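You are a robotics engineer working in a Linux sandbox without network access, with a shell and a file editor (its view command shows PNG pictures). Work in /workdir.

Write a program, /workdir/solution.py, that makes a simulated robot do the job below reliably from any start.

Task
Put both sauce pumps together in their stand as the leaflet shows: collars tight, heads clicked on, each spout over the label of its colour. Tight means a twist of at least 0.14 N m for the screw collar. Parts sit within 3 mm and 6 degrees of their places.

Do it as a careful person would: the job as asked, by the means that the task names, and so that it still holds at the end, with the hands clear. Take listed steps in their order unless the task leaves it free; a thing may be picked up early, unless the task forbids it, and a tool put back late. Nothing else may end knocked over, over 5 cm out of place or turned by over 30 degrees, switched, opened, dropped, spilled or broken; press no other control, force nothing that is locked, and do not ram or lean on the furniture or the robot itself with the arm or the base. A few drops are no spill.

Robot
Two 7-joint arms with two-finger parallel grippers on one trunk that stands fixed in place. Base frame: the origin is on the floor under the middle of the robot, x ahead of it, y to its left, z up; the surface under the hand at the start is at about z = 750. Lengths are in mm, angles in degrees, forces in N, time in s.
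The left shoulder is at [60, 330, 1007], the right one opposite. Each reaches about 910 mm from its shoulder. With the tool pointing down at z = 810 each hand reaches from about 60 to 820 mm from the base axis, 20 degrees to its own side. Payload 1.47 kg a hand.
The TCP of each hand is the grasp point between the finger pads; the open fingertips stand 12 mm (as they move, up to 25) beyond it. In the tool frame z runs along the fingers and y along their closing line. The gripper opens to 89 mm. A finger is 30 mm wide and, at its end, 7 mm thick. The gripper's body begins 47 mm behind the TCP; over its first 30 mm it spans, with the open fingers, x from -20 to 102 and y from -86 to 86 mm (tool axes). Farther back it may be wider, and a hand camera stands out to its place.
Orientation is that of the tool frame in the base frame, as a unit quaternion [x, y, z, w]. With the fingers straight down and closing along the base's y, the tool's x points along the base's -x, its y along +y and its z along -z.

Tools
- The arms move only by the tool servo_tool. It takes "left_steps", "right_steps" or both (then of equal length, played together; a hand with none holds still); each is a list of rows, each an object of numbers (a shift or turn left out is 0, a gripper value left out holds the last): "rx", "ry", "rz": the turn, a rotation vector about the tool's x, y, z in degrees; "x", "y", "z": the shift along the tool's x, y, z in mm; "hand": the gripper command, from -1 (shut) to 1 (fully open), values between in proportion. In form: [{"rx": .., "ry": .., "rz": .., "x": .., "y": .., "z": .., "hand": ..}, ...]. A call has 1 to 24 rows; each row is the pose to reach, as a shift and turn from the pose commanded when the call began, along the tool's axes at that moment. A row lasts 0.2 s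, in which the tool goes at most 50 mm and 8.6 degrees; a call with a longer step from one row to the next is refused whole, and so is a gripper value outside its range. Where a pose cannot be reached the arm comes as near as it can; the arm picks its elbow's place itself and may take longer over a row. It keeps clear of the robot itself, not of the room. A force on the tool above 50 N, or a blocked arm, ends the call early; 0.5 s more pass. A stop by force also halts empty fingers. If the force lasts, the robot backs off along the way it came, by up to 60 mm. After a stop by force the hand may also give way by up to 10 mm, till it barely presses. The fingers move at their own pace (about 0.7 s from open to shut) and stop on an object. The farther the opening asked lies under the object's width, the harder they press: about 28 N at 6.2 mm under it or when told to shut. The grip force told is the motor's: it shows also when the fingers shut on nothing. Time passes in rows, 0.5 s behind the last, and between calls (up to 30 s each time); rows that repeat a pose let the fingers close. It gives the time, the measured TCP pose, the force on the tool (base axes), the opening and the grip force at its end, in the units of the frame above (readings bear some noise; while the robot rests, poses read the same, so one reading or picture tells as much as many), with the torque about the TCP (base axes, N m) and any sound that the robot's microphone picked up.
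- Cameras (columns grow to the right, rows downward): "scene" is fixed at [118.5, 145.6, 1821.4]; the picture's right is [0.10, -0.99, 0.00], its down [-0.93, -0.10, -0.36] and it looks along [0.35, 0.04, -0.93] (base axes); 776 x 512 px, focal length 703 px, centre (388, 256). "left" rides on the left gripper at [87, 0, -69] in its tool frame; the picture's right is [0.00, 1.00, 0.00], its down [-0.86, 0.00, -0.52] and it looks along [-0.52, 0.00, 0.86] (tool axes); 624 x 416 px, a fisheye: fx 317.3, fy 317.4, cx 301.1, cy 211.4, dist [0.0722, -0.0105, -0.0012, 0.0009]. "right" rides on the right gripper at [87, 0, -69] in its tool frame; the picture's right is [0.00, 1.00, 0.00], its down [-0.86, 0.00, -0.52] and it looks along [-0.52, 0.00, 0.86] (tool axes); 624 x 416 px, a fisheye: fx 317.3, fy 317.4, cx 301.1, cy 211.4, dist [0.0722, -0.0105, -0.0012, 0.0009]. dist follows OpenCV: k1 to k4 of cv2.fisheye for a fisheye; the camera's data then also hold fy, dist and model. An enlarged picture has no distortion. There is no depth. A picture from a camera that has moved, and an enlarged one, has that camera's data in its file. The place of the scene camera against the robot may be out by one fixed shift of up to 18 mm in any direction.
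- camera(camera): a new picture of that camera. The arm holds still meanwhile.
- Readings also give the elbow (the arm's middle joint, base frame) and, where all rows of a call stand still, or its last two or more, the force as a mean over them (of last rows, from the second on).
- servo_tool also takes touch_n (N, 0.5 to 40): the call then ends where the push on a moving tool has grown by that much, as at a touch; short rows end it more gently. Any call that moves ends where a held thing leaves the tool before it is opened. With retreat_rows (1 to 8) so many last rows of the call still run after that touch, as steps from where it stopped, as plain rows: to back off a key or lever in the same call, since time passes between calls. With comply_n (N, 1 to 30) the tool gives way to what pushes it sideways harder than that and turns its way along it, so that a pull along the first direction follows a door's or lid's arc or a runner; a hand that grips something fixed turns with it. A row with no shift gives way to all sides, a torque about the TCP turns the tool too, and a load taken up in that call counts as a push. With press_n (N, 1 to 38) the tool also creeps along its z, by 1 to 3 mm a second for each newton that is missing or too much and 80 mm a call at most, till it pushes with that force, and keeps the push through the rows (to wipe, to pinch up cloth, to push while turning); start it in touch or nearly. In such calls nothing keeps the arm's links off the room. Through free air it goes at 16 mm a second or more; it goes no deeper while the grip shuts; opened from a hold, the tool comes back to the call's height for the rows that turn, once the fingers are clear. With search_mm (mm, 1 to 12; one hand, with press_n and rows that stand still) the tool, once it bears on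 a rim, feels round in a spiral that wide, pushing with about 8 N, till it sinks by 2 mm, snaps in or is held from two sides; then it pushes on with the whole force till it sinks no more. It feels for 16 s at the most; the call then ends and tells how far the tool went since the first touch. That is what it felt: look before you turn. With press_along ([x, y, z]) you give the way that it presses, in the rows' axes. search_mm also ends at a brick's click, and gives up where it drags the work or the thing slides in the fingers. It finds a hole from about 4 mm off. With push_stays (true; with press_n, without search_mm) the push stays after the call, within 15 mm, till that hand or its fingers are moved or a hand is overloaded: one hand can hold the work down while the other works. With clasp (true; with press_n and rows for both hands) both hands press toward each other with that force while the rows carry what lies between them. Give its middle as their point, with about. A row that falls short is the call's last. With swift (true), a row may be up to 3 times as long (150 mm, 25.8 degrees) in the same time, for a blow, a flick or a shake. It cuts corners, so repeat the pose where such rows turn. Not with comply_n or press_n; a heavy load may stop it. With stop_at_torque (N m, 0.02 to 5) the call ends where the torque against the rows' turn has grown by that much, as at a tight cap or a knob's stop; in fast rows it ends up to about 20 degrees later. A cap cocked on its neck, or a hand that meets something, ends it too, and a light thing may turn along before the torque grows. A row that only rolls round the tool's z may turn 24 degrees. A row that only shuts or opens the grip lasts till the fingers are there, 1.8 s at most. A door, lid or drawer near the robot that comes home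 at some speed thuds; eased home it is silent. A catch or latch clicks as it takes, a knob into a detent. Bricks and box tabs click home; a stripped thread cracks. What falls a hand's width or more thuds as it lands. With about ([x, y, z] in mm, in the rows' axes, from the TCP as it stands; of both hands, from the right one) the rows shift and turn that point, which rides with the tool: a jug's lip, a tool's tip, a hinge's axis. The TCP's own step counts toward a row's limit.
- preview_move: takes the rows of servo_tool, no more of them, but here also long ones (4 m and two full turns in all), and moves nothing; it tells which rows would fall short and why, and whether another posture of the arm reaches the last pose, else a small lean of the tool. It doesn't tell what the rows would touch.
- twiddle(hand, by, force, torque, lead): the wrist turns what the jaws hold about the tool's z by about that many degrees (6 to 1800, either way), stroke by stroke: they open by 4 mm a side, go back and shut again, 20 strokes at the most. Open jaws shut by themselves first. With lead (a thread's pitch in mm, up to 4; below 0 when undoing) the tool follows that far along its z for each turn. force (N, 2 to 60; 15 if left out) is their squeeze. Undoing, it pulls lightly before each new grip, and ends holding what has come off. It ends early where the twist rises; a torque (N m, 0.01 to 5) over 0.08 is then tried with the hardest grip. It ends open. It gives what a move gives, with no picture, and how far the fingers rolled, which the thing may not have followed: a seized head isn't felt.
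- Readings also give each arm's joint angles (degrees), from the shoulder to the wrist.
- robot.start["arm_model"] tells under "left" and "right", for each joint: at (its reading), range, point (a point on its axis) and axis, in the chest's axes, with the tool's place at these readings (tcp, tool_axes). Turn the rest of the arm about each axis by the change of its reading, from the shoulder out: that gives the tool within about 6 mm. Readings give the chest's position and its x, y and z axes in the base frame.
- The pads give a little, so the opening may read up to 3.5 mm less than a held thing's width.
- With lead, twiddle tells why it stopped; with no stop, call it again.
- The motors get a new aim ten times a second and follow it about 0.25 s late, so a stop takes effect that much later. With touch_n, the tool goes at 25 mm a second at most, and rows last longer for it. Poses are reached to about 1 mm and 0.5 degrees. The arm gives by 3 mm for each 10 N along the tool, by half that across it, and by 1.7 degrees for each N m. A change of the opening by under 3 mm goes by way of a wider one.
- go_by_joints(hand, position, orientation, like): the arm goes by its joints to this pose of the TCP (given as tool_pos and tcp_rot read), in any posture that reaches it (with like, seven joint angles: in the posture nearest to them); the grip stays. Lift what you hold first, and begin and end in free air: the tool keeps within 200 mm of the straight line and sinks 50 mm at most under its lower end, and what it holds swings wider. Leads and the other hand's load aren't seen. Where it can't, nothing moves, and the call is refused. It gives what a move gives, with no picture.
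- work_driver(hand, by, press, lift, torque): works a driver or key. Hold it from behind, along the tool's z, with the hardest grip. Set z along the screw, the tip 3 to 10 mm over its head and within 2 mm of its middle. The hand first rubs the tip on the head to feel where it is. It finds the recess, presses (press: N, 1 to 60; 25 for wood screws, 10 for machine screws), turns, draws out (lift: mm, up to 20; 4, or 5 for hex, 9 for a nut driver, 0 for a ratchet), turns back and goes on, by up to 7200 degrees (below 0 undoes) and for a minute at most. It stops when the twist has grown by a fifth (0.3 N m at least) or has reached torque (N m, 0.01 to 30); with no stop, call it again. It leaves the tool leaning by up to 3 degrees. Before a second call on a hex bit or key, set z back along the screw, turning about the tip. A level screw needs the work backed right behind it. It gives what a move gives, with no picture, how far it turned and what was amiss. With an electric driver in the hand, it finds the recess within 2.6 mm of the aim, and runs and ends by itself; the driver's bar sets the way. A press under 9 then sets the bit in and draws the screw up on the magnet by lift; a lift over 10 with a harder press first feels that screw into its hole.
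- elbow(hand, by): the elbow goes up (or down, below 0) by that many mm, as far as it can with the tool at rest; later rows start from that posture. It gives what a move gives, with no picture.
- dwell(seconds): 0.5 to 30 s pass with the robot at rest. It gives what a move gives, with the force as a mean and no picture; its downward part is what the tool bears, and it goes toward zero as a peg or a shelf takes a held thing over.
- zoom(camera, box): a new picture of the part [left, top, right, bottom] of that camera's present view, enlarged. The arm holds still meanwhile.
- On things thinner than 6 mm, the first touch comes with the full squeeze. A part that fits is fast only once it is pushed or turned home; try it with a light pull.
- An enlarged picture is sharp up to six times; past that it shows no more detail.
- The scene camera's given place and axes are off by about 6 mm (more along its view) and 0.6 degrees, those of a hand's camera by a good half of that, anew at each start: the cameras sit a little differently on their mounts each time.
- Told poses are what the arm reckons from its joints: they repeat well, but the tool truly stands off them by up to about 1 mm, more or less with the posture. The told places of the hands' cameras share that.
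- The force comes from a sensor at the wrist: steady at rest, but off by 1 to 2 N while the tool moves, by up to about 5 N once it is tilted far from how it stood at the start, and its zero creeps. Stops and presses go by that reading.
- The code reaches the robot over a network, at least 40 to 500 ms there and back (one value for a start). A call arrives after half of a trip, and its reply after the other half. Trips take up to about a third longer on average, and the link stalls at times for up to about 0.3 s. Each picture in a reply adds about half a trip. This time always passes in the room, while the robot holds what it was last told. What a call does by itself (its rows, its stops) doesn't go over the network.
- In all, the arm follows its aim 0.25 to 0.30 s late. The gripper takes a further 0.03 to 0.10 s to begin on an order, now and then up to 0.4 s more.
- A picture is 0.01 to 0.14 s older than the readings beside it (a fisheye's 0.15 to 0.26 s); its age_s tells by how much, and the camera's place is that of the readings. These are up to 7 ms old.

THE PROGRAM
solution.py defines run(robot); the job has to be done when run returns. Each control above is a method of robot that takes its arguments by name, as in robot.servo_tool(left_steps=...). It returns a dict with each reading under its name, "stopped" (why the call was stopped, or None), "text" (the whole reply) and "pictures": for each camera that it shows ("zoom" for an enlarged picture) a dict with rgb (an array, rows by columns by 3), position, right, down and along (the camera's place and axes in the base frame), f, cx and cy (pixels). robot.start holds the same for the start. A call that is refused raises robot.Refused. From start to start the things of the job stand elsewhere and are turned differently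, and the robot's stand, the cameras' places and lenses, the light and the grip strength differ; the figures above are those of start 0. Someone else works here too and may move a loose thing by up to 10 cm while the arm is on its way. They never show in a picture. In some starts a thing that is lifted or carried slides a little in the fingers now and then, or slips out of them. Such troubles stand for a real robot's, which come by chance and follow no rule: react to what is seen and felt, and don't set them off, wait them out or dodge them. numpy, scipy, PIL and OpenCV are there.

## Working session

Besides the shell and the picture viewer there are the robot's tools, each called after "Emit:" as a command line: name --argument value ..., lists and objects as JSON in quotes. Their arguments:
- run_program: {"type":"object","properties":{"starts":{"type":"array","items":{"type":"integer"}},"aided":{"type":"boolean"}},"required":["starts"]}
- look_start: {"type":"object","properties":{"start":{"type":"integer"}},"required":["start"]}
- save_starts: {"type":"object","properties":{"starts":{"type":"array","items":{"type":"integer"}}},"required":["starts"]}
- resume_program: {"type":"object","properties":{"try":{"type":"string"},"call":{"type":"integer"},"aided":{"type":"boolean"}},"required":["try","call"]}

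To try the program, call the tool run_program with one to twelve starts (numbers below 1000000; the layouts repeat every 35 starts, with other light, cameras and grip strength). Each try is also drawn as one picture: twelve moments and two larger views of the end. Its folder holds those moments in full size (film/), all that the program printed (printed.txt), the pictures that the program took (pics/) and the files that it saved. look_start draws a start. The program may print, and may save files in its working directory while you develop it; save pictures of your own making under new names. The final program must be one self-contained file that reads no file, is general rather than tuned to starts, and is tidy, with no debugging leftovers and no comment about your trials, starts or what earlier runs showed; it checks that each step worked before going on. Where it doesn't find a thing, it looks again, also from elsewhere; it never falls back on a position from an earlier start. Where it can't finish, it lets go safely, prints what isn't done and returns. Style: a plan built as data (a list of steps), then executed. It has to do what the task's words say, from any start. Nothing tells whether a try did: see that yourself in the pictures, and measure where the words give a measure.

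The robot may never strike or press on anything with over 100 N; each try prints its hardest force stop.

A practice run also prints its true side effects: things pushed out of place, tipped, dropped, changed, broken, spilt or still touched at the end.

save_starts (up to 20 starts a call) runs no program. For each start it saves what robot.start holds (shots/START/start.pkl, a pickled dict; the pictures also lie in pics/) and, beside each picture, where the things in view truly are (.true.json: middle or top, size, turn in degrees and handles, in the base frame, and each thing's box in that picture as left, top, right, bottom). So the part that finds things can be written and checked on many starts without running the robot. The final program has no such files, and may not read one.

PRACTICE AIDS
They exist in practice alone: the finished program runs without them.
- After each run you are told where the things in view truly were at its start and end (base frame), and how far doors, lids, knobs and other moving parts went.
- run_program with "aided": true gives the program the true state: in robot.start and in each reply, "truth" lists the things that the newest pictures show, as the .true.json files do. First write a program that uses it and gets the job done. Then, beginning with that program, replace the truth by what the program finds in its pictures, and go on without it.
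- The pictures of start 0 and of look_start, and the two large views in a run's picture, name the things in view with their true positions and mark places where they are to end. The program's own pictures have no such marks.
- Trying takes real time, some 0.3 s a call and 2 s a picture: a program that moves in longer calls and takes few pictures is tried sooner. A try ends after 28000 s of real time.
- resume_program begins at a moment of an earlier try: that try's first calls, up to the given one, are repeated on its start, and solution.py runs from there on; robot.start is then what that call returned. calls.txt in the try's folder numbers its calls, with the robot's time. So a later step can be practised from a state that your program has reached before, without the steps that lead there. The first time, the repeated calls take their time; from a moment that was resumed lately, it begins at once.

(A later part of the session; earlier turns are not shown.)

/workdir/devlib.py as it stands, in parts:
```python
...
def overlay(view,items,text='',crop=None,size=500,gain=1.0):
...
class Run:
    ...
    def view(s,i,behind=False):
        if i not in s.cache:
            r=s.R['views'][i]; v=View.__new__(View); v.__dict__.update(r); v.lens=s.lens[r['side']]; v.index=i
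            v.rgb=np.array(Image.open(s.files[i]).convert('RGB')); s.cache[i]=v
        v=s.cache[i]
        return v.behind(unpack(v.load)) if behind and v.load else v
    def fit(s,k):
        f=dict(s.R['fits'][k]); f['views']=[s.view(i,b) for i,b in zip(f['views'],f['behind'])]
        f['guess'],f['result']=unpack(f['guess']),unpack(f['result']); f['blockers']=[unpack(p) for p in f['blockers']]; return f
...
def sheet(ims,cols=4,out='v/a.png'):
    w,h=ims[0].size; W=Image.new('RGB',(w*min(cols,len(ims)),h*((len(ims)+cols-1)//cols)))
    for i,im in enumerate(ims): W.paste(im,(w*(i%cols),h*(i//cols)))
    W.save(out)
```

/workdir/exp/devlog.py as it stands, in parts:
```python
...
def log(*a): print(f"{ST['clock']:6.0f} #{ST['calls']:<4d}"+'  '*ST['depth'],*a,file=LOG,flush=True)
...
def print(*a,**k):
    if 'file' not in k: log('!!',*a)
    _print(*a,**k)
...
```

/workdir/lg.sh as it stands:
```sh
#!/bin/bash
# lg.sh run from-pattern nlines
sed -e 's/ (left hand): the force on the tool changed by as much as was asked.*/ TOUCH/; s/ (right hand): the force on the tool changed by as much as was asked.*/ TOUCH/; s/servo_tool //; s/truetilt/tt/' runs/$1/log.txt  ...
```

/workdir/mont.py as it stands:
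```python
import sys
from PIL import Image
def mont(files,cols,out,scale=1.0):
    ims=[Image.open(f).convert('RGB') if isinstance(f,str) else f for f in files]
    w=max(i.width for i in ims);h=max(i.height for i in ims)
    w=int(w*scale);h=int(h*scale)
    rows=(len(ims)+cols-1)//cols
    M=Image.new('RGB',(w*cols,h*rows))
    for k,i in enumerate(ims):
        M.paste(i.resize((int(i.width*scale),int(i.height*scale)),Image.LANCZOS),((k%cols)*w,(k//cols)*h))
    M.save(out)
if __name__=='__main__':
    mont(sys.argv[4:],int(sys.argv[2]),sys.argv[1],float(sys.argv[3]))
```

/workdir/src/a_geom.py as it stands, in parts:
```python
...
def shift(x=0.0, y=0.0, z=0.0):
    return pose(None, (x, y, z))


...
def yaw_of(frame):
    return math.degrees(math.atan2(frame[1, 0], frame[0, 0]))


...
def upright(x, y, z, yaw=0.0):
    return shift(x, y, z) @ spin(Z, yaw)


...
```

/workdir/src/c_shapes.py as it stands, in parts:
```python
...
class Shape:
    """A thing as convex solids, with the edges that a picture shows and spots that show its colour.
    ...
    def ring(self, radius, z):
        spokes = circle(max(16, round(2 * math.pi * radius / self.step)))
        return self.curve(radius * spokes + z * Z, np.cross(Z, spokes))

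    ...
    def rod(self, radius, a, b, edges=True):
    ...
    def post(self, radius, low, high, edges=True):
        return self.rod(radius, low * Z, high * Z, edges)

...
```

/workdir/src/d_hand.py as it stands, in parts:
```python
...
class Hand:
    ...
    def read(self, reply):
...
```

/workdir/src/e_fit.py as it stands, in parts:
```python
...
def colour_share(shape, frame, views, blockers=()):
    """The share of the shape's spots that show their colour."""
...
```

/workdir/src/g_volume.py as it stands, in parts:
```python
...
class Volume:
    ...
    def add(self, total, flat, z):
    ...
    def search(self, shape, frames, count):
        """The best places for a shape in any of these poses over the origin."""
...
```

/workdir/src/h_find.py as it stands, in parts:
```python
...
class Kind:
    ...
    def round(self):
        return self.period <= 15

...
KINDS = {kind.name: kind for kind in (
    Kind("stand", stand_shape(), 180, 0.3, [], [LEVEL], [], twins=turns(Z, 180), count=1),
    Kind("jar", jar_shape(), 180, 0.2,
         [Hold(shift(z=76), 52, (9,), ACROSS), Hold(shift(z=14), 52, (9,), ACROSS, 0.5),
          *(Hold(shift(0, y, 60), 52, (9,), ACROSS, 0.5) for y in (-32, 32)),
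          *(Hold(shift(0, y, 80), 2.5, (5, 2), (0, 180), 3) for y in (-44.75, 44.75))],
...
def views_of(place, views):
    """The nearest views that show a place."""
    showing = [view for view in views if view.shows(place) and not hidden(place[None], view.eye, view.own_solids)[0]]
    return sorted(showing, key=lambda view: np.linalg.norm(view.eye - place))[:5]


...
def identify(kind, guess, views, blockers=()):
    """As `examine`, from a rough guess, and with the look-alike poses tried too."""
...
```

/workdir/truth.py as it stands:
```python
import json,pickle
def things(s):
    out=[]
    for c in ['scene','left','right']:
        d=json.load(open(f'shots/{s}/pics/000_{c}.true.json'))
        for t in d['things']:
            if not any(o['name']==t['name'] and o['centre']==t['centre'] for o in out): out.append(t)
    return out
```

```bash
cd /workdir && ls runs | tail -5 && ./lg.sh 017_start5 "== fit the plunger of the green" 130
```

```text
015_start55
016_start21
017_start3
017_start4
017_start5
 643 #365 == fit the plunger of the green pump
 643 #365 pick plunger [700.5 -46.5 783. ] t0 cost 0.8 left tilt 15 yaw -15 tip [ 2. -0.5 52.3] w10.0
 657 #372 fit73 v73 plunger b=2.17 d=[ 0.5 -0. 0. ] r=[-0.1 0.4 0. ] tilt 0.2 err [-1.1 0.5 -1. ] tt 0
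 662 #375 fit74 v74 plunger b=2.19 d=[ 0.1 0.3 -0. ] r=[-0.1 0.4 0. ] tilt 0.6 err [-0.9 0.8 -1. ] tt 0
 669 #379 gap 10.0 sq 27.7
 669 #379 insert plunger green [488.6 62.1 836.6]
 678 #384 fit75 v75 held plunger b=2.11 d=[-1. -0.5 0. ] r=[ 0.8 -1. 0. ] tilt 1.8 err [-0. 0.8 -1.4] tt 1
 678 #384 fit76 v75 barrel b=2.81 d=[0.6 1. 0. ] r=[ 0. -0. 0.1] tilt 0.5 err [-0.2 1.1 -0.4] tt 0
 682 #387 fit77 v76 held plunger b=2.16 d=[-0.1 0.3 0.2] r=[-0.1 0.2 0. ] tilt 0.4 err [-0.1 1.1 -1.4] tt 2
 682 #387 fit78 v76 barrel b=2.52 d=[-0. 0.2 0. ] r=[ 0. -0. 0.1] tilt 0.5 err [-0.3 1.4 -0.3] tt 0
 688 #389 . [493.2 67.2 912.2] F [-0.3 -0.8 1.5] gap 10.0 ["stopped in row 16 TOUCH
 688 #389 let_go foot [489.6 63.2 836.8]
 692 #393 fit79 v77 plunger b=2.42 d=[0.5 0.5 0.2] r=[-0.7 0.2 0. ] tilt 0.5 err [-0.9 0.5 -1.2] tt 2
 692 #393 == fit the collar of the red pump
 692 #393 pick collar [656.2 203.2 757.7] t1 cost 0.0 left tilt 1 yaw 75 tip [ 0. -0. 4.] w37.2
 704 #399 fit80 v78 collar b=2.24 d=[ 0.2 -0.4 -0.1] r=[ 0.6 -0.5 -0. ] tilt 0.4 err [-0.6 0.8 -0.4] tt 0
 709 #402 fit81 v79 collar b=2.39 d=[0.1 0. 0.2] r=[ 0.4 -0.4 -0. ] tilt 0.9 err [-0.5 0.8 -0.2] tt 0
 716 #406 gap 37.2 sq 28.4
 716 #406 insert collar red [512.4 149. 867.4]
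 721 #410 fit82 v80 held collar b=2.49 d=[-0.4 0.1 0.2] r=[-0.2 -0.1 -0. ] tilt 0.0 err [-0.4 0.4 -0.2] tt 1
 721 #410 fit83 v80 barrel b=2.70 d=[ 0.3 -1.2 0. ] r=[-0. -0. -0.] tilt 0.7 err [-0.4 0.5 -0.1] tt 0
 721 #410 fit84 v80 plunger b=2.05 d=[-0.5 -1.1 -0. ] r=[ 1.3 -1.1 -0. ] tilt 2.6 err [-1.5 -0.8 -1.1] tt 2
 724 #413 fit85 v81 held collar b=2.37 d=[0.1 0.4 0.1] r=[-0. 0. -0.] tilt 0.5 err [-0.4 0.2 -0.3] tt 1
 724 #413 fit86 v81 barrel b=2.52 d=[ 0.1 0.1 -0. ] r=[-0.1 -0. -0.1] tilt 0.6 err [-0.2 0.6 -0.1] tt 0
 724 #413 fit87 v81 plunger b=1.96 d=[ 0.1 -0.2 -0. ] r=[ 0.1 -0.4 -0. ] tilt 2.9 err [-1.4 -1. -1.1] tt 2
 731 #415 . [513.2 147.6 895. ] F [ 0.2 -0.5 1.7] gap 37.2 ["stopped in row 24 TOUCH
 731 #415 let_go foot [512.9 148.4 867.4]
 735 #419 fit88 v82 collar b=2.10 d=[-0.5 0.2 -0.1] r=[ 0.5 -0.2 -0. ] tilt 0.8 err [-0.6 0.6 0.2] tt 0
 735 #419 == tighten the collar of the red pump
 741 #424 fit89 v83 collar b=1.72 d=[-0.1 0.4 -0.1] r=[ 0.1 -0.6 -0. ] tilt 1.0 err [-0.6 1. 0.3] tt 0
 746 #427 fit90 v84 collar b=1.80 d=[0.1 0.2 0.1] r=[-0.1 -0.5 -0. ] tilt 1.3 err [-0.5 1.1 0.4] tt 0
 800 #430 . twiddle [512.1 149.9 892.8] F [ 0. -0.3 1.3] gap 55.6 ['fingers rolled: 720.0', 'strokes: 6']
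 837 #431 . twiddle [512.4 150.1 891.4] F [ 0.3 -0.8 0.7] gap 55.6 ['fingers rolled: 374.0', 'strokes: 5', 'stopped: the twist at the wrist rose to the torque asked for']
 840 #434 fit91 v85 collar b=1.99 d=[-1.3 2.1 0.1] r=[-0. -1. -0.] tilt 1.1 err [-0.5 0.2 0. ] tt 0
 840 #434 == fit the collar of the green pump
 840 #434 pick collar [ 652.1 -326.1 758.3] t1 cost 0.3 right tilt 1 yaw -135 tip [-0. -0. 4.] w37.2
 854 #441 fit92 v86 collar b=2.52 d=[ 0.5 -0.9 -0.2] r=[-0.1 0.4 0. ] tilt 1.7 err [-0.4 -0. 0.1] tt 0
 859 #444 fit93 v87 collar b=2.37 d=[ 0.3 -0.3 -0.1] r=[-0.5 -0.3 0. ] tilt 1.4 err [-0.2 -0.3 -0. ] tt 0
 866 #448 gap 36.8 sq 27.6
 866 #448 insert collar green [489.1 63.2 867.2]
 872 #452 fit94 v88 held collar b=2.25 d=[-0.1 0.4 0.4] r=[0.2 0.3 0. ] tilt 0.4 err [-0.6 0.3 0.6] tt 1
 872 #452 fit95 v88 barrel b=3.16 d=[-0.1 -0.6 0. ] r=[0. 0. 0.] tilt 0.5 err [-1.3 0.7 -0.3] tt 0
 872 #452 fit96 v88 plunger b=2.30 d=[ 0.7 0.2 -0. ] r=[-0.3 0.9 -0. ] tilt 1.3 err [-0.2 -0.3 -1.3] tt 2
 876 #455 fit97 v89 held collar b=2.23 d=[ 0.2 -0.1 0.1] r=[0.1 0.2 0. ] tilt 0.6 err [-0.2 0.2 0.6] tt 1
 876 #455 fit98 v89 barrel b=3.18 d=[-0.1 0.1 0.1] r=[ 0. 0. -0.] tilt 0.5 err [-1.4 0.8 -0.2] tt 0
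 876 #455 fit99 v89 plunger b=2.36 d=[ 0. -0.1 -0. ] r=[ 0. 0.1 -0. ] tilt 1.4 err [-0.1 -0.4 -1.3] tt 2
 882 #457 . [489. 61.8 895.1] F [-0.2 0.3 0.4] gap 36.8 ["stopped in row 23 TOUCH
 882 #457 let_go foot [489.4 62. 868. ]
 886 #461 fit100 v90 collar b=2.20 d=[ 0.1 0.5 -0.1] r=[-0.7 -0.3 -0. ] tilt 1.0 err [0.5 0.5 0.8] tt 0
 886 #461 == tighten the collar of the green pump
 898 #467 fit101 v91 collar b=1.78 d=[-0.8 0.7 0.4] r=[-0.1 -0.4 0. ] tilt 1.3 err [-0.3 1.2 0.6] tt 0
 904 #470 fit102 v92 collar b=1.90 d=[-0.1 0. -0.4] r=[ 0.3 -0.1 0. ] tilt 1.3 err [-0.4 1.3 0.2] tt 0
 958 #473 . twiddle [488.5 63.4 892.3] F [ 0.1 -0.2 0.8] gap 57.1 ['fingers rolled: 720.0', 'strokes: 6']
 995 #474 . twiddle [488.3 61.2 890.9] F [-0.3 -0.3 0.9] gap 57.1 ['fingers rolled: 374.0', 'strokes: 5', 'stopped: the twist at the wrist rose to the torque asked for']
 998 #477 fit103 v93 collar b=1.65 d=[-0.9 -0.5 0.6] r=[-0.1 -0.7 -0. ] tilt 0.7 err [-0.9 1.2 0.4] tt 0
 998 #477 == fit the head of the red pump
 998 #477 pick red head [ 511.5 -200.9 771.5] t1 cost 1.7 left tilt 15 yaw -177 tip [-1.1 1.1 14.2] w32.7
 1008 #483 fit104 v94 red head b=3.16 d=[ 0.3 -0. 0.9] r=[-0.5 -0.2 -0.5] tilt 0.7 err [-1.3 1.1 2.3] tt 0
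 1013 #486 fit105 v95 red head b=2.96 d=[-0.1 -0. -0.1] r=[-0.4 -0. -0.4] tilt 0.5 err [-1.3 1.1 2.3] tt 0
 1020 #490 gap 32.9 sq 28.0
 1020 #490 insert head red [510.6 145.6 893.3]
 1033 #495 fit106 v96 held red head b=1.86 d=[-0.6 0.8 -0.6] r=[0.1 0.2 0.3] tilt 0.6 err [-2.2 -3.6 1. ] tt 0
 1033 #495 fit107 v96 plunger b=2.51 d=[-0.1 2.7 -0. ] r=[-3.5 0.1 -0.1] tilt 1.9 err [-0.5 0.7 -0.1] tt 1
 1036 #498 fit108 v97 held red head b=1.70 d=[-0.1 0.3 0.1] r=[-0.1 -0. -0.1] tilt 0.4 err [-2.3 -3.6 1.1] tt 1
 1036 #498 fit109 v97 plunger b=2.52 d=[-0. 0.1 -0. ] r=[-0.1 -0.1 -0. ] tilt 2.1 err [-0.5 0.8 -0.1] tt 1
 1039 #500 . [509.5 153.4 939.5] F [-0.1 -0.2 0.8] gap 32.9 ["stopped in row 7 TOUCH
 1043 #501 . [510.3 153.2 933.1] F [-0.3 -0.1 3.7] gap 32.9 ['heard: snap', "stopped in row 15 TOUCH
 1044 #502 let_go foot [511. 150.8 895.7]
 1048 #506 fit110 v98 red head b=2.25 d=[-0.3 0.7 0.1] r=[-0.3 -0.2 -0.5] tilt 0.3 err [-2.4 -2.3 1.3] tt 0
 1048 #506 == fit the head of the green pump
 1048 #506 pick green head [ 461.5 -296.7 766.4] t4 cost 0.1 right tilt 4 yaw -110 tip [ 0. 0. 10.] w32.7
 1063 #513 fit111 v99 green head b=2.86 d=[ 1. -0.9 0.7] r=[ 0.7 -0.1 0. ] tilt 4.3 
 1068 #516 fit112 v100 green head b=2.83 d=[-0. -0.3 0.6] r=[ 0.6 -0.2 -0.1] tilt 5.0 
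 1076 #520 gap 32.9 sq 28.1
 1076 #520 insert head green [490.6 63.1 893.2]
 1083 #525 fit113 v101 held green head b=2.60 d=[0.6 0.5 0.3] r=[ 0.1 -0.7 -0.2] tilt 0.8 
 1083 #525 fit114 v101 plunger b=2.69 d=[-0.9 -0.9 0. ] r=[ 1. -1. -0.] tilt 0.3 err [-0. 0.8 -0.3] tt 0
 1086 #528 fit115 v102 held green head b=2.66 d=[0. 0.1 0.1] r=[0.1 0.2 0. ] tilt 0.1 
 1086 #528 fit116 v102 plunger b=2.74 d=[-0.1 -0. 0. ] r=[-0. -0.1 -0. ] tilt 0.2 err [-0.1 0.8 -0.3] tt 0
 1090 #530 . [488.2 61.4 935.6] F [ 0.2 0.2 -0.7] gap 32.9 ["stopped in row 8 TOUCH
 1092 #532 . [490.1 61.1 935.3] F [-0.1 0.2 0.2] gap 32.9 ["stopped in row 6 TOUCH
 1095 #534 . [488. 61.8 935.3] F [0.3 0.3 0.3] gap 32.9 ["stopped in row 6 TOUCH
 1098 #536 . [488.1 60.4 935.4] F [0.1 0.5 0.5] gap 32.9 ["stopped in row 5 TOUCH
 1100 #538 . [488.6 62.7 935.4] F [0. 0.4 0.4] gap 32.9 ["stopped in row 6 TOUCH
 1103 #540 . [491.3 61.1 935.5] F [-0.4 0.1 0.5] gap 32.9 ["stopped in row 6 TOUCH
 1106 #542 . [486.4 61.6 935.3] F [0.6 0.1 0.4] gap 32.9 ["stopped in row 6 TOUCH
 1106 #542 !! While trying to fit the head of the green pump: the head did not go in.
 1106 #542 set_down [ 454.9 -318.3 753.2] tilt 5
 1116 #547 . [ 453. -321. 786.6] F [ 0.2 -0.1 0.5] gap 32.9 ["stopped in row 8 TOUCH
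 1116 #547 let_go foot [ 454.2 -318.7 753.4]
 1119 #549 pick green head [ 462.8 -296.8 762.5] t0 cost 0.1 right tilt 0 yaw -110 tip [ 0. 0. 10.] w32.7
 1124 #555 fit117 v103 green head b=2.70 d=[-1.1 -0.2 4.4] r=[ 3.6 -1. 0.1] tilt 3.8 
 1129 #558 fit118 v104 green head b=2.59 d=[ 0.1 -0.3 0.4] r=[ 0.9 -0.6 -0.1] tilt 4.8 
 1136 #562 gap 32.9 sq 27.3
 1136 #562 insert head green [488.9 61.7 893.2]
 1144 #567 fit119 v105 held green head b=2.40 d=[ 0.6 0.5 -0.1] r=[-0.1 -0.2 -0.5] tilt 0.3 
 1144 #567 fit120 v105 plunger b=2.22 d=[-1.2 0.5 0. ] r=[-0.4 -1.4 -0. ] tilt 1.4 err [-1.3 0.3 -5.3] tt 1
 1147 #570 fit121 v106 held green head b=2.62 d=[-0.3 -0. 0.3] r=[-0.1 -0. 0.3] tilt 0.1 
 1147 #570 fit122 v106 plunger b=2.43 d=[-0.1 0.1 0. ] r=[ 0. -0.2 0. ] tilt 1.6 err [-1.4 0.4 -5.3] tt 1
 1151 #572 . [486. 62.1 939.6] F [0.2 0.4 1.1] gap 32.9 ["stopped in row 5 TOUCH
 1154 #574 . [487.9 62.2 939.7] F [-0.4 0. 0.4] gap 32.9 ["stopped in row 5 TOUCH
 1157 #576 . [485. 62.3 939.5] F [0.4 0.4 0.4] gap 32.9 ["stopped in row 6 TOUCH
 1160 #578 . [486.5 61.3 939.5] F [-0.3 0.3 0.6] gap 32.9 ["stopped in row 6 TOUCH
 1162 #580 . [486.6 63.3 939.6] F [-0.2 0.1 0.6] gap 32.9 ["stopped in row 6 TOUCH
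 1165 #582 . [488.7 61.1 939.6] F [-0.5 0.2 0.6] gap 32.9 ["stopped in row 6 TOUCH
 1168 #584 . [483.4 62.8 939.9] F [1.2 0. 1.2] gap 32.9 ["stopped in row 5 TOUCH
 1168 #584 !! While trying to fit the head of the green pump: the head did not go in.
 1168 #584 set_down [ 454.3 -317.7 752.9] tilt 5
 1178 #589 . [ 453. -320.2 786.6] F [-0.2 -0.2 0.9] gap 32.9 ["stopped in row 8 TOUCH
 1178 #589 let_go foot [ 454.1 -318.1 753.3]
 1181 #591 pick green head [ 462.2 -296.2 762.5] t0 cost 0.1 right tilt 0 yaw -110 tip [ 0. 0. 10.] w32.7
 1186 #597 fit123 v107 green head b=2.74 d=[-1.1 -0.5 4.5] r=[ 3.7 -1.3 0.1] tilt 4.0 
 1192 #600 fit124 v108 green head b=2.64 d=[ 0.1 -0.3 0.3] r=[ 0.9 -0.4 -0. ] tilt 4.9 
 1198 #604 gap 32.9 sq 27.3
 1198 #604 insert head green [486.6 62.5 893.2]
 1206 #609 fit125 v109 held green head b=2.58 d=[0.4 0.6 0.6] r=[-0.3 -0.1 -0. ] tilt 0.4 
 1206 #609 fit126 v109 plunger b=2.39 d=[-1.4 1.5 0. ] r=[-0.4 -1.8 -0. ] tilt 3.4 err [-0.8 0.9 -5.3] tt 1
 1209 #612 fit127 v110 held green head b=2.62 d=[ 0.3 -0.3 -0.2] r=[-0. 0. 0.2] tilt 0.3 
 1209 #612 fit128 v110 plunger b=2.29 d=[ 0. -0. 0.] r=[0.1 0. 0. ] tilt 3.4 err [-0.8 0.8 -5.3] tt 1
 1212 #614 . [483.6 63.6 945.9] F [-0.2 0.4 0.9] gap 32.9 ["stopped in row 3 TOUCH
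 1214 #616 . [484.4 62.8 945.7] F [-0.3 0.5 1.5] gap 32.9 ["stopped in row 3 TOUCH
 1216 #618 . [481.9 64.8 945.9] F [0. 0.1 1.4] gap 32.9 ["stopped in row 3 TOUCH
 1218 #620 . [482.9 61.9 945.9] F [0. 0.5 1.8] gap 32.9 ["stopped in row 3 TOUCH
 1220 #622 . [483.4 65. 945.8] F [-0.2 -0.3 2.3] gap 32.9 ["stopped in row 3 TOUCH
 1222 #624 . [485.7 62.7 944.1] F [ 0. 0.2 -0.3] gap 32.9 ["stopped in row 3 TOUCH
 1225 #626 . [480.6 64. 941.1] F [1.4 0.4 1.5] gap 32.9 ["stopped in row 5 TOUCH
 1225 #626 !! While trying to fit the head of the green pump: the head did not go in.
 1225 #626 set_down [ 453.7 -317.4 752.9] tilt 5
 1236 #631 . [ 452.1 -319.2 787.1] F [-0.1 -0.4 0.5] gap 32.9 ["stopped in row 8 TOUCH
 1236 #631 let_go foot [ 453.4 -317.5 753.2]
 1238 #633 pick green head [ 461.6 -295.9 762.5] t0 cost 0.1 right tilt 0 yaw -110 tip [-0. 0. 10.] w32.7
```

```bash
cd /workdir && cat devlib.py showfit.py build.py dev.py
```

```text
import dev,pickle,time,sys,os,json
globals().update(dev.load())
from PIL import Image,ImageDraw
from mont import mont
np.set_printoptions(precision=2,suppress=True,linewidth=200)
def loadviews(run,name='views.pkl'):
    R=pickle.load(open(f'runs/{run}/{name}','rb'))
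    st=pickle.load(open('shots/0/start.pkl','rb'))
    lens={s:Lens(st['pictures'][s]) for s in ('left','right')}
    out=[]
    for r in R:
        v=View.__new__(View); v.__dict__.update(r); v.lens=lens[r['side']]; out.append(v)
    return out,lens
def overlay(view,items,text='',crop=None,size=500,gain=1.0):
    k=2
    im=cv2.resize(np.clip(255*(view.rgb/255.)**(1/gain),0,255).astype('u1'),None,fx=k,fy=k,interpolation=cv2.INTER_CUBIC); allp=[]
    for shape,frame,col in items:
        hubs,pl,ways,n=outline_from(shape,frame,view.eye,view.own_solids)
        if not len(pl): continue
        px=(view.project(pl)[0]+.5)*k-.5; allp.append(px)
    if crop and allp:
        P=np.vstack(allp); c=(P.min(0)+P.max(0))/2; h=np.ptp(P,axis=0).max()/2*crop
    else: c=np.array([624.,624]); h=624
    s=size/(2*h); M=np.array([[s,0,size/2-s*c[0]],[0,s,size/2-s*c[1]]])
    im=cv2.warpAffine(cv2.GaussianBlur(im,(0,0),max(.1,.4/s)),M,(size,size))
    for px,(_,_,col) in zip(allp,items):
        for p in px@M[:,:2].T+M[:,2]: cv2.circle(im,(int(p[0]*8),int(p[1]*8)),8,col,-1,cv2.LINE_AA,3)
    im=Image.fromarray(im); ImageDraw.Draw(im).text((4,4),text,fill=(255,255,0),font_size=15); return im
from truth import things
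NAMES={'pump stand':'stand','sauce jar':'jar','jar lid':'lid','pump barrel':'barrel','valve ball':'ball','pump spring':'spring','pump plunger':'plunger','screw collar':'collar','red pump head':'red head','green pump head':'green head'}
def dataset(run):
    V,lens=loadviews(run); V=[v for v in V if v.tag=='survey']
    f=f'runs/{run}/off.pkl'
    if not os.path.exists(f):
        t0=time.time(); ok=calibrate(V); print('calib',ok,time.time()-t0,[(l.offset[:3,3],turn_of(l.offset)) for l in lens.values()])
        pickle.dump({s:l.offset for s,l in lens.items()},open(f,'wb'))
    for s,o in pickle.load(open(f,'rb')).items(): lens[s].offset=o
    T=things(int(run.split('start')[1])%35)
    if os.path.exists(f'runs/{run}/truth.pkl'):
        for t in pickle.load(open(f'runs/{run}/truth.pkl','rb')):
            if not any(o['name']==t['name'] and np.linalg.norm(np.subtract(o['centre'],t['centre']))<8 for o in T): T.append(t)
    return V,[dict(t,name=NAMES[t['name']]) for t in T if t['name'] in NAMES],T
import glob
class Run:
    def __init__(s,name):
        s.name=name; s.R=pickle.load(open(f'runs/{name}/rec.pkl','rb')); s.lens={k:Lens(d) for k,d in s.R['lens'].items()}
        for k,o in s.R['offsets'].items(): s.lens[k].offset=o
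        s.files=sorted(glob.glob(f'runs/{name}/pics/*_zoom.png'),key=lambda f:int(os.path.basename(f).split('_')[0])); s.cache={}
    def view(s,i,behind=False):
        if i not in s.cache:
            r=s.R['views'][i]; v=View.__new__(View); v.__dict__.update(r); v.lens=s.lens[r['side']]; v.index=i
            v.rgb=np.array(Image.open(s.files[i]).convert('RGB')); s.cache[i]=v
        v=s.cache[i]
        return v.behind(unpack(v.load)) if behind and v.load else v
    def fit(s,k):
        f=dict(s.R['fits'][k]); f['views']=[s.view(i,b) for i,b in zip(f['views'],f['behind'])]
        f['guess'],f['result']=unpack(f['guess']),unpack(f['result']); f['blockers']=[unpack(p) for p in f['blockers']]; return f
    def scene(s,d):
        S=Scene(); S.stand=d['stand'] and unpack(d['stand']); S.loose=[unpack(p) for p in d['loose']]; S.pumps={c:{n:unpack(p) for n,p in q.items()} for c,q in d['pumps'].items()}
        S.clutter,S.mats,S.area=d['clutter'].astype(float),d['mats'],d['area']; return S
def unpack(p): return Part(KINDS[p[0]],p[1],p[2])
def sheet(ims,cols=4,out='v/a.png'):
    w,h=ims[0].size; W=Image.new('RGB',(w*min(cols,len(ims)),h*((len(ims)+cols-1)//cols)))
    for i,im in enumerate(ims): W.paste(im,(w*(i%cols),h*(i//cols)))
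    W.save(out)
from devlib import *
ims=[]
for a in sys.argv[1:]:
    if 'start' in a: R=Run(a); continue
    if a[0]=='v': ims.append(overlay(R.view(int(a[1:])),[],f'{R.name} {a}',size=440)); continue
    f=R.fit(int(a)); r=f['result']
    ims.append(overlay(f['views'][-1],[(r.shape,r.frame,(0,255,0))],f'{R.name} fit{a} {r.kind.name} {r.belief:.2f}',crop=1.5,size=440))
sheet(ims)
import sys,glob,os
# usage: build.py [letters] [extra files...]  -> solution.py
args=sys.argv[1:]
upto=args[0] if args else 'z'
txt=''.join(open(f).read() for f in sorted(glob.glob('/workdir/src/*.py')) if os.path.basename(f)[0]<=upto)
for f in args[1:]: txt+='\n\n'+open(f).read()
open('/workdir/solution.py','w').write(txt)
compile(txt,'solution.py','exec'); print(len(txt.splitlines()),'lines')
import glob,os
def load(upto='z'):
    g={'__name__':'__main__'}
    for f in sorted(glob.glob('/workdir/src/*.py')):
        if os.path.basename(f)[0]<=upto: exec(compile(open(f).read(),f,'exec'),g)
    g.pop('__name__')
    return g
```

```bash
cd /workdir && python3 showfit.py 017_start5 104 105 106 108 110 111 112 115
```

```text
(no output)
```

View /workdir/v/a.png

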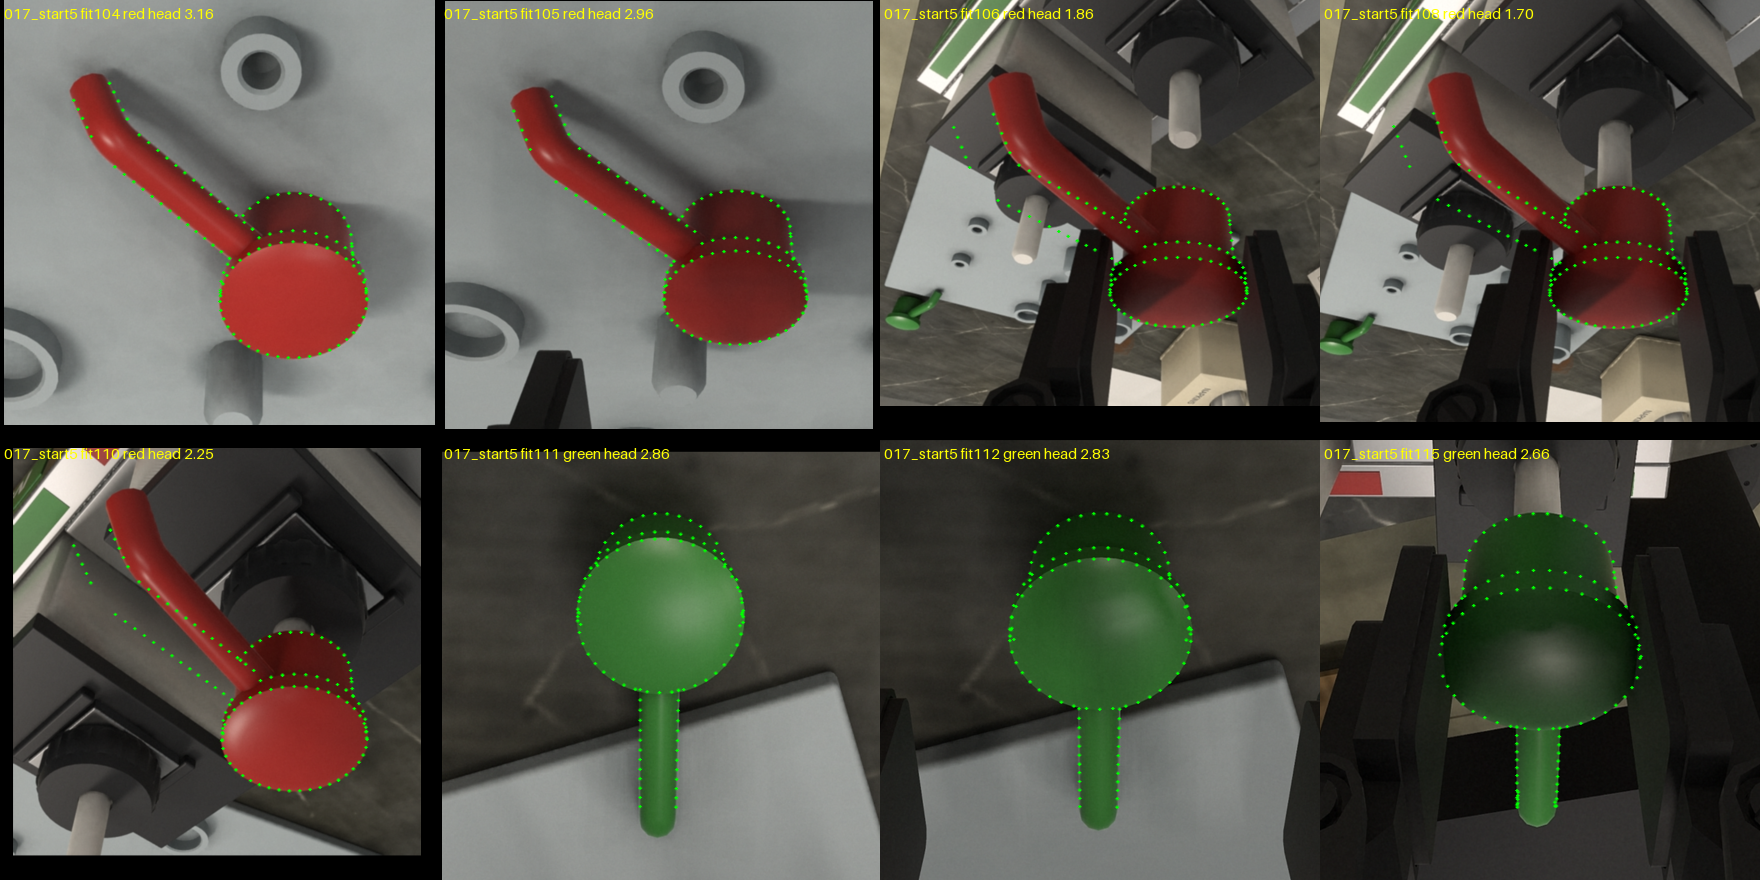

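```bash
cd /workdir && grep -h "head" runs/017_start3/log.txt runs/017_start4/log.txt | grep -E "fit[0-9]|pick|let_go" | cut -c1-170 | tr -s ' ' | head -40; cat > t_head.py <<'EOF'
from devlib import *
def head(p,colour='red'):
    rb,rc,z1,z2,zs,rs,xe,ze=p
    s=Shape(2.5).post(rb,0,z1).post(rc,z1,z2).ring(rb,0).ring(rc,z1).ring(rc,z2)
    s.post(8,z2,25,False).rod(rs,(15,0,zs),(49,0,zs)).rod(rs,(52,0,zs-2),(xe,0,ze))
    return s
cases=[]
for run in ('017_start3','017_start4','017_start5'):
    R=Run(run); seen=set()
    for k,f in enumerate(R.R['fits']):
        if 'head' in f['guess'][0] and not f['held'] and len(f['views'])==2 and f['result'][1][2,3]<770 and f['guess'][0] not in seen:
            seen.add(f['guess'][0]); F=R.fit(k); fr=F['result'].frame
            wide=[R.view(i) for i,v in enumerate(R.R['views']) if v['wide'] and i<25]
            print(run,k,f['guess'][0],fr[:3,3],F['result'].tilt)
            cases.append((F['views'],views_of(fr[:3,3],wide),upright(*fr[:2,3],758 if fr[2,3]>756 else 750,yaw_of(fr))))
def score(p):
    s=head(p); tot=[]
    for V,W,g in cases:
        fr,sc=fit(s,g,V,(1.5,1.5,.15,.1,.1,1),(),3); tot.append(sc)
    return np.array(tot)
p=np.array([14,16.25,18,22,16,4,59,5.]); best=score(p); print(best)
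for step in (1,.5,.25):
    for i in range(len(p)):
        for sg in (1,-1):
            while True:
                q=p.copy(); q[i]+=sg*step*[.4,.4,1,1,1,.2,1,1][i]; sc=score(q)
                if sc.mean()>best.mean()+1e-3: p,best=q,sc
                else: break
    print(p,best)
EOF
python3 t_head.py
```

```text
 2050 #807 pick red head [ 433.9 -348. 763. ] t2 cost 0.8 right tilt 2 yaw -24 tip [-0. -0. 10.] w32.7
 2064 #813 fit104 v195 red head b=3.42 d=[ 1.2 -0.5 2.1] r=[ 0.7 -0.3 -0.2] tilt 1.0 err [ 2. -0.5 3.1] truetilt 0
 2070 #816 fit105 v196 red head b=3.23 d=[-0.1 -0. -0.5] r=[ 0.2 -0.2 -0.2] tilt 0.7 err [ 1.9 -0.5 2.5] truetilt 0
 2090 #825 fit106 v197 held red head b=1.66 d=[ 2. -2.5 -0.6] r=[ 0.8 -0.8 -2.2] tilt 0.9 err [2.9 5. 1. ] truetilt 2
 2095 #828 fit108 v198 held red head b=2.00 d=[-0.1 0.4 0.4] r=[-0.2 -0.5 0.5] tilt 0.7 err [2.2 5.5 2.4] truetilt 1
 2118 #840 fit110 v199 red head b=2.07 d=[2. 2. 1.6] r=[0.2 0.2 7.2] tilt 0.5 err [3.5 8.3 3.9] truetilt 1
 2118 #840 pick red head [561.5 143.3 910.9] t1 cost 0.2 left tilt 1 yaw -134 tip [-0. 0. 10.] w32.7
 2133 #846 fit111 v200 red head b=2.21 d=[-1.7 -1.8 0.4] r=[ 0. 0.5 -2.1] tilt 0.7 err [1.8 6.5 4.3] truetilt 1
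 2139 #849 fit112 v201 red head b=1.84 d=[ 0. 0.2 -1. ] r=[ 0.1 -0.2 0.1] tilt 0.7 err [1.9 6.7 3.3] truetilt 1
 2155 #858 fit113 v202 held red head b=0.97 d=[-0.8 -1. -3.9] r=[ 0.2 7.3 -3.5] tilt 7.5 err [1.8 4.4 3.8] truetilt 12
 2211 #891 pick red head [560.3 142.4 911. ] t5 cost 0.7 left tilt 5 yaw -19 tip [ 0. 0. 10.] w32.7
 2222 #896 fit115 v208 red head b=2.06 d=[ 0.3 -0.9 1.7] r=[ 0.7 0.9 -2.7] tilt 5.8 err [1.6 3.5 2.7] truetilt 5
 2228 #899 fit116 v209 red head b=2.10 d=[-0. -0.6 -0.4] r=[ 0.1 -0.1 -1.3] tilt 5.8 err [1.6 2.9 2.3] truetilt 5
 2242 #908 fit117 v210 held red head b=1.75 d=[ 0.3 2. -0.4] r=[ 0.4 -0.6 6.4] tilt 0.7 err [1.1 5. 1.6] truetilt 1
017_start4 105 red head [ 413.21 -356.48  752.32] 0.7069638808608917
017_start5 105 red head [ 527.16 -183.85  759.93] 0.4986288814064966
017_start5 112 green head [ 454.87 -318.3   753.2 ] 4.978826620188119
[0.66 0.62 0.39]
[14.   16.65 19.   23.   16.    4.   60.    5.  ] [0.82 0.8  0.57]
[14.   16.45 19.   23.   16.    4.1  59.5   5.  ] [0.86 0.82 0.56]
[13.8  16.45 19.   23.25 16.    4.1  59.5   5.  ] [0.86 0.83 0.58]
```

```bash
cd /workdir && cat > t_peek.py <<'EOF'
from devlib import *
import re
ims=[]
for run in sys.argv[1:]:
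    R=Run(run); L=open(f'runs/{run}/log.txt').read().split('\n')
    for l in L:
        m=re.search(r'#(\d+)\s+peek (\w+)',l)
        if m:
            c=int(m.group(1)); i=next(i for i,v in enumerate(R.R['views']) if v['call']>c); v=R.view(i)
            im=Image.fromarray(v.rgb[112:512,112:512]).resize((300,300)); ImageDraw.Draw(im).text((4,4),f'{run} v{i} {m.group(2)}',fill=(255,255,0),font_size=14); ims.append(im)
sheet(ims,6)
EOF
python3 t_peek.py 017_start3 017_start4 017_start5
```

```text
(no output)
```

View /workdir/v/a.png

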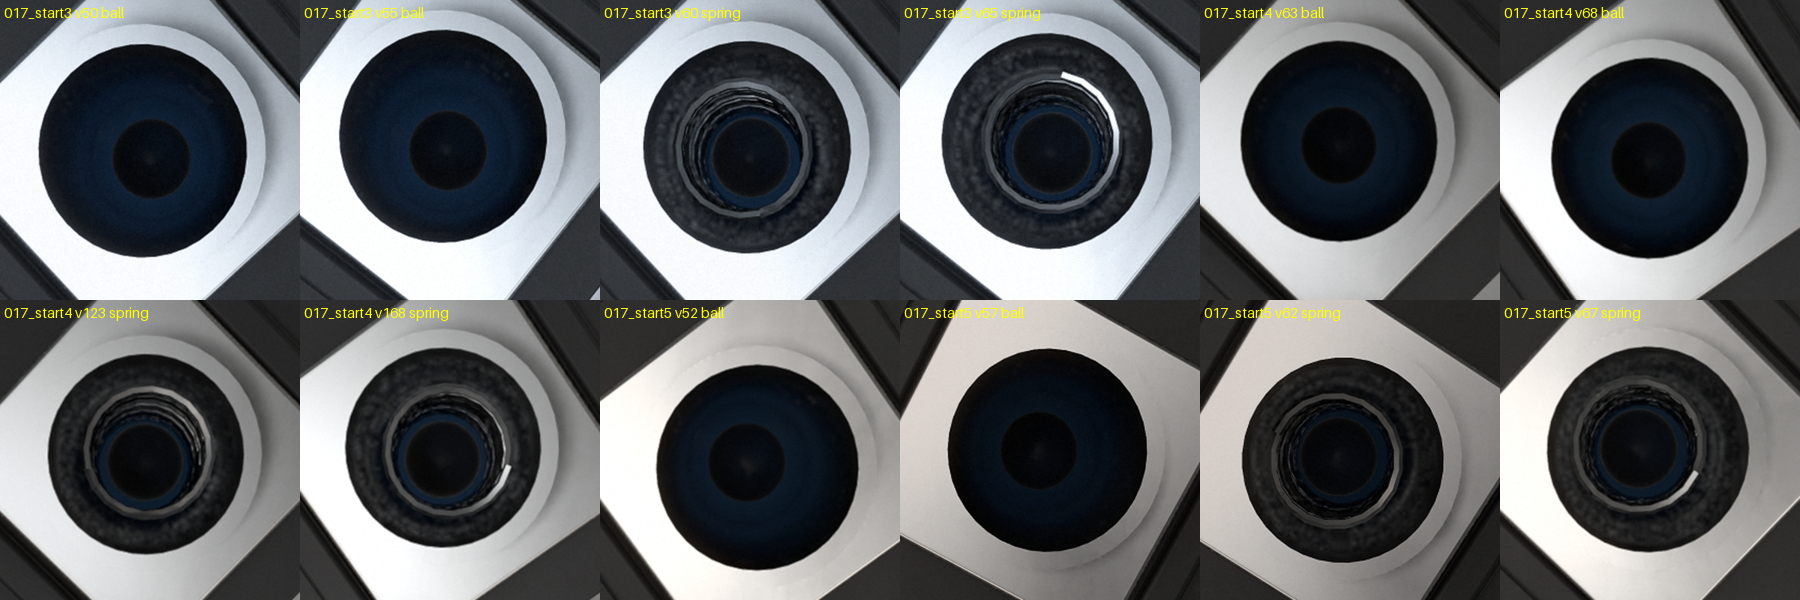

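```bash
cd /workdir && grep -h "scene[0-9]" runs/017_start[345]/log.txt | cut -c1-230 | tr -s ' ' | head -24; cat > t_spr2.py <<'EOF'
from devlib import *
ims=[]
for run in sys.argv[1:]:
    R=Run(run); sc=R.R['scenes'][1]; V=[R.view(i) for i in sc['views']]
    T=[t for t in things(int(run.split('start')[1])%35) if t['name']=='pump spring']
    for t in T:
        c=np.array(t['centre'],float); near=views_of(c,V)
        g=shift(*c)@shift(z=-31)
        p=identify(KINDS['spring'],g,near)
        print(run,c,t.get('tilt'),len(near),'b',round(p.belief,2),p.middle-c,p.tilt,colour_share(p.shape,p.frame,near))
        ims+=[overlay(v,[(p.shape,p.frame,(0,255,0))],'',crop=1.8,size=260) if k else overlay(v,[(p.shape,p.frame,(0,255,0))],f'{run} {p.belief:.1f}',crop=1.8,size=260) for k,v in enumerate((near*3)[:3])]
sheet(ims,6)
EOF
python3 t_spr2.py 017_start3 017_start4 017_start5
```

```text
 54 #34 scene0 10 views: bal:2.8 jar:2.7 bal:2.3 gh:2.2 lid:2.1(t7) col:2.1 rh:2.0 lid:1.8(t5) col:1.6 bar:1.5 spr:1.4 bar:1.3 plu:1.3 jar:1.8(t94) spr:1.2(t27) missing {'plunger': 1}
 112 #53 scene1 16 views: jar:2.7 jar:2.7(t7) lid:2.5 bal:2.5 rh:2.2 gh:2.2 lid:2.1 bal:2.0 col:1.9 spr:1.6 bar:1.5 col:1.4(t11) spr:1.3 bar:1.3 plu:1.2 plu:1.1 missing {}
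 67 #34 scene0 10 views: jar:2.6 jar:2.6 lid:2.3 rh:2.0 col:1.9(t4) col:1.8 bal:1.8 bal:1.8 gh:1.8 bar:1.7 plu:1.5 plu:1.4 spr:1.1 missing {'lid': 1, 'barrel': 1, 'spring': 1}
 142 #56 scene1 17 views: jar:2.6 jar:2.6 gh:2.4 bal:2.2 rh:2.0 bal:1.9 col:1.9(t4) bar:1.7 col:1.7 lid:1.7(t5) bar:1.6 plu:1.6 plu:1.4 lid:1.3(t10) missing {'spring': 2}
 240 #93 scene2 29 views: jar:2.6 gh:2.4 jar:2.3 bal:2.2 lid:2.1(t8) rh:1.9 bal:1.9 col:1.7(t6) bar:1.7 col:1.7 bar:1.6 plu:1.6 plu:1.4 lid:1.4(t10) missing {'spring': 2}
 748 #341 scene3 9 views: gh:2.5 col:2.0(t4) rh:1.9 col:1.8 plu:1.5 plu:1.3 spr:1.2 spr:1.0(t13) missing {}
 795 #360 scene4 15 views: gh:2.2 rh:1.9 col:1.6(t5) col:1.6 plu:1.5 plu:1.2 missing {'spring': 2}
 866 #391 scene5 25 views: gh:2.2 rh:1.9 col:1.6(t5) col:1.6 plu:1.5 plu:1.2 missing {'spring': 2}
 961 #425 scene6 10 views: gh:2.4 rh:2.0 col:1.8(t6) col:1.8 plu:1.4 plu:1.2 spr:1.1 spr:1.3(t17) missing {}
 1018 #447 scene7 17 views: gh:2.4 rh:1.9 col:1.7(t6) col:1.5 plu:1.5 plu:1.4 spr:1.1 missing {'spring': 1}
 1084 #472 scene8 25 views: gh:2.4 rh:1.9 col:1.8(t5) col:1.5 plu:1.5 plu:1.4 spr:1.0 missing {'spring': 1}
 1244 #534 scene9 10 views: gh:2.3 rh:2.0 col:1.9(t4) col:1.7 plu:1.6 plu:1.3 missing {'spring': 1}
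 1288 #550 scene10 15 views: gh:2.4 rh:2.0 col:1.9(t4) col:1.7 plu:1.6 plu:1.3 missing {'spring': 1}
 1355 #579 scene11 24 views: gh:2.4 rh:1.9 col:1.8(t6) col:1.6 plu:1.6 plu:1.3 missing {'spring': 1}
 1445 #613 scene12 10 views: gh:2.3 rh:1.9 col:1.8(t6) col:1.8 plu:1.5 plu:1.3 spr:1.0 missing {}
 1492 #632 scene13 16 views: gh:2.5 rh:2.0 col:1.7(t5) col:1.6 plu:1.5 plu:1.5 spr:1.1 missing {}
 2211 #891 scene14 5 views: gh:1.0 rh:1.2(t5) missing {}
 2299 #941 scene15 5 views: gh:1.0 missing {'red head': 1}
 2360 #974 scene16 10 views: gh:2.2 missing {'red head': 1}
 2392 #987 scene17 14 views: gh:2.2 missing {'red head': 1}
 2430 #1003 scene18 19 views: gh:2.4 missing {'red head': 1}
 2504 #1037 scene19 10 views: gh:2.3 missing {'red head': 1}
 2545 #1053 scene20 15 views: gh:2.2 missing {'red head': 1}
 2582 #1069 scene21 20 views: gh:2.2 missing {'red head': 1}
017_start3 [364. -51. 781.] 0 5 b 1.49 [-0.33 -0.44  1.83] 0.5424830346029575 1.0
017_start3 [629. -41. 781.] 0 5 b 1.48 [ 0.64 -1.54 -0.13] 0.799164435119875 1.0
017_start4 [422.   1. 789.] 0 5 b 0.95 [-0.01  1.13  0.37] 0.6718879418767101 1.0
017_start4 [558. -91. 789.] 0 5 b 0.88 [ 0.49 -0.25  1.25] 2.08541236507574 1.0
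017_start5 [ 714. -341.  781.] 0 5 b 2.27 [-0.72  0.6   2.14] 0.24064910449798937 1.0
017_start5 [ 450. -231.  789.] 0 5 b 1.83 [-1.38  0.99 -0.51] 0.6158233392319389 1.0
```

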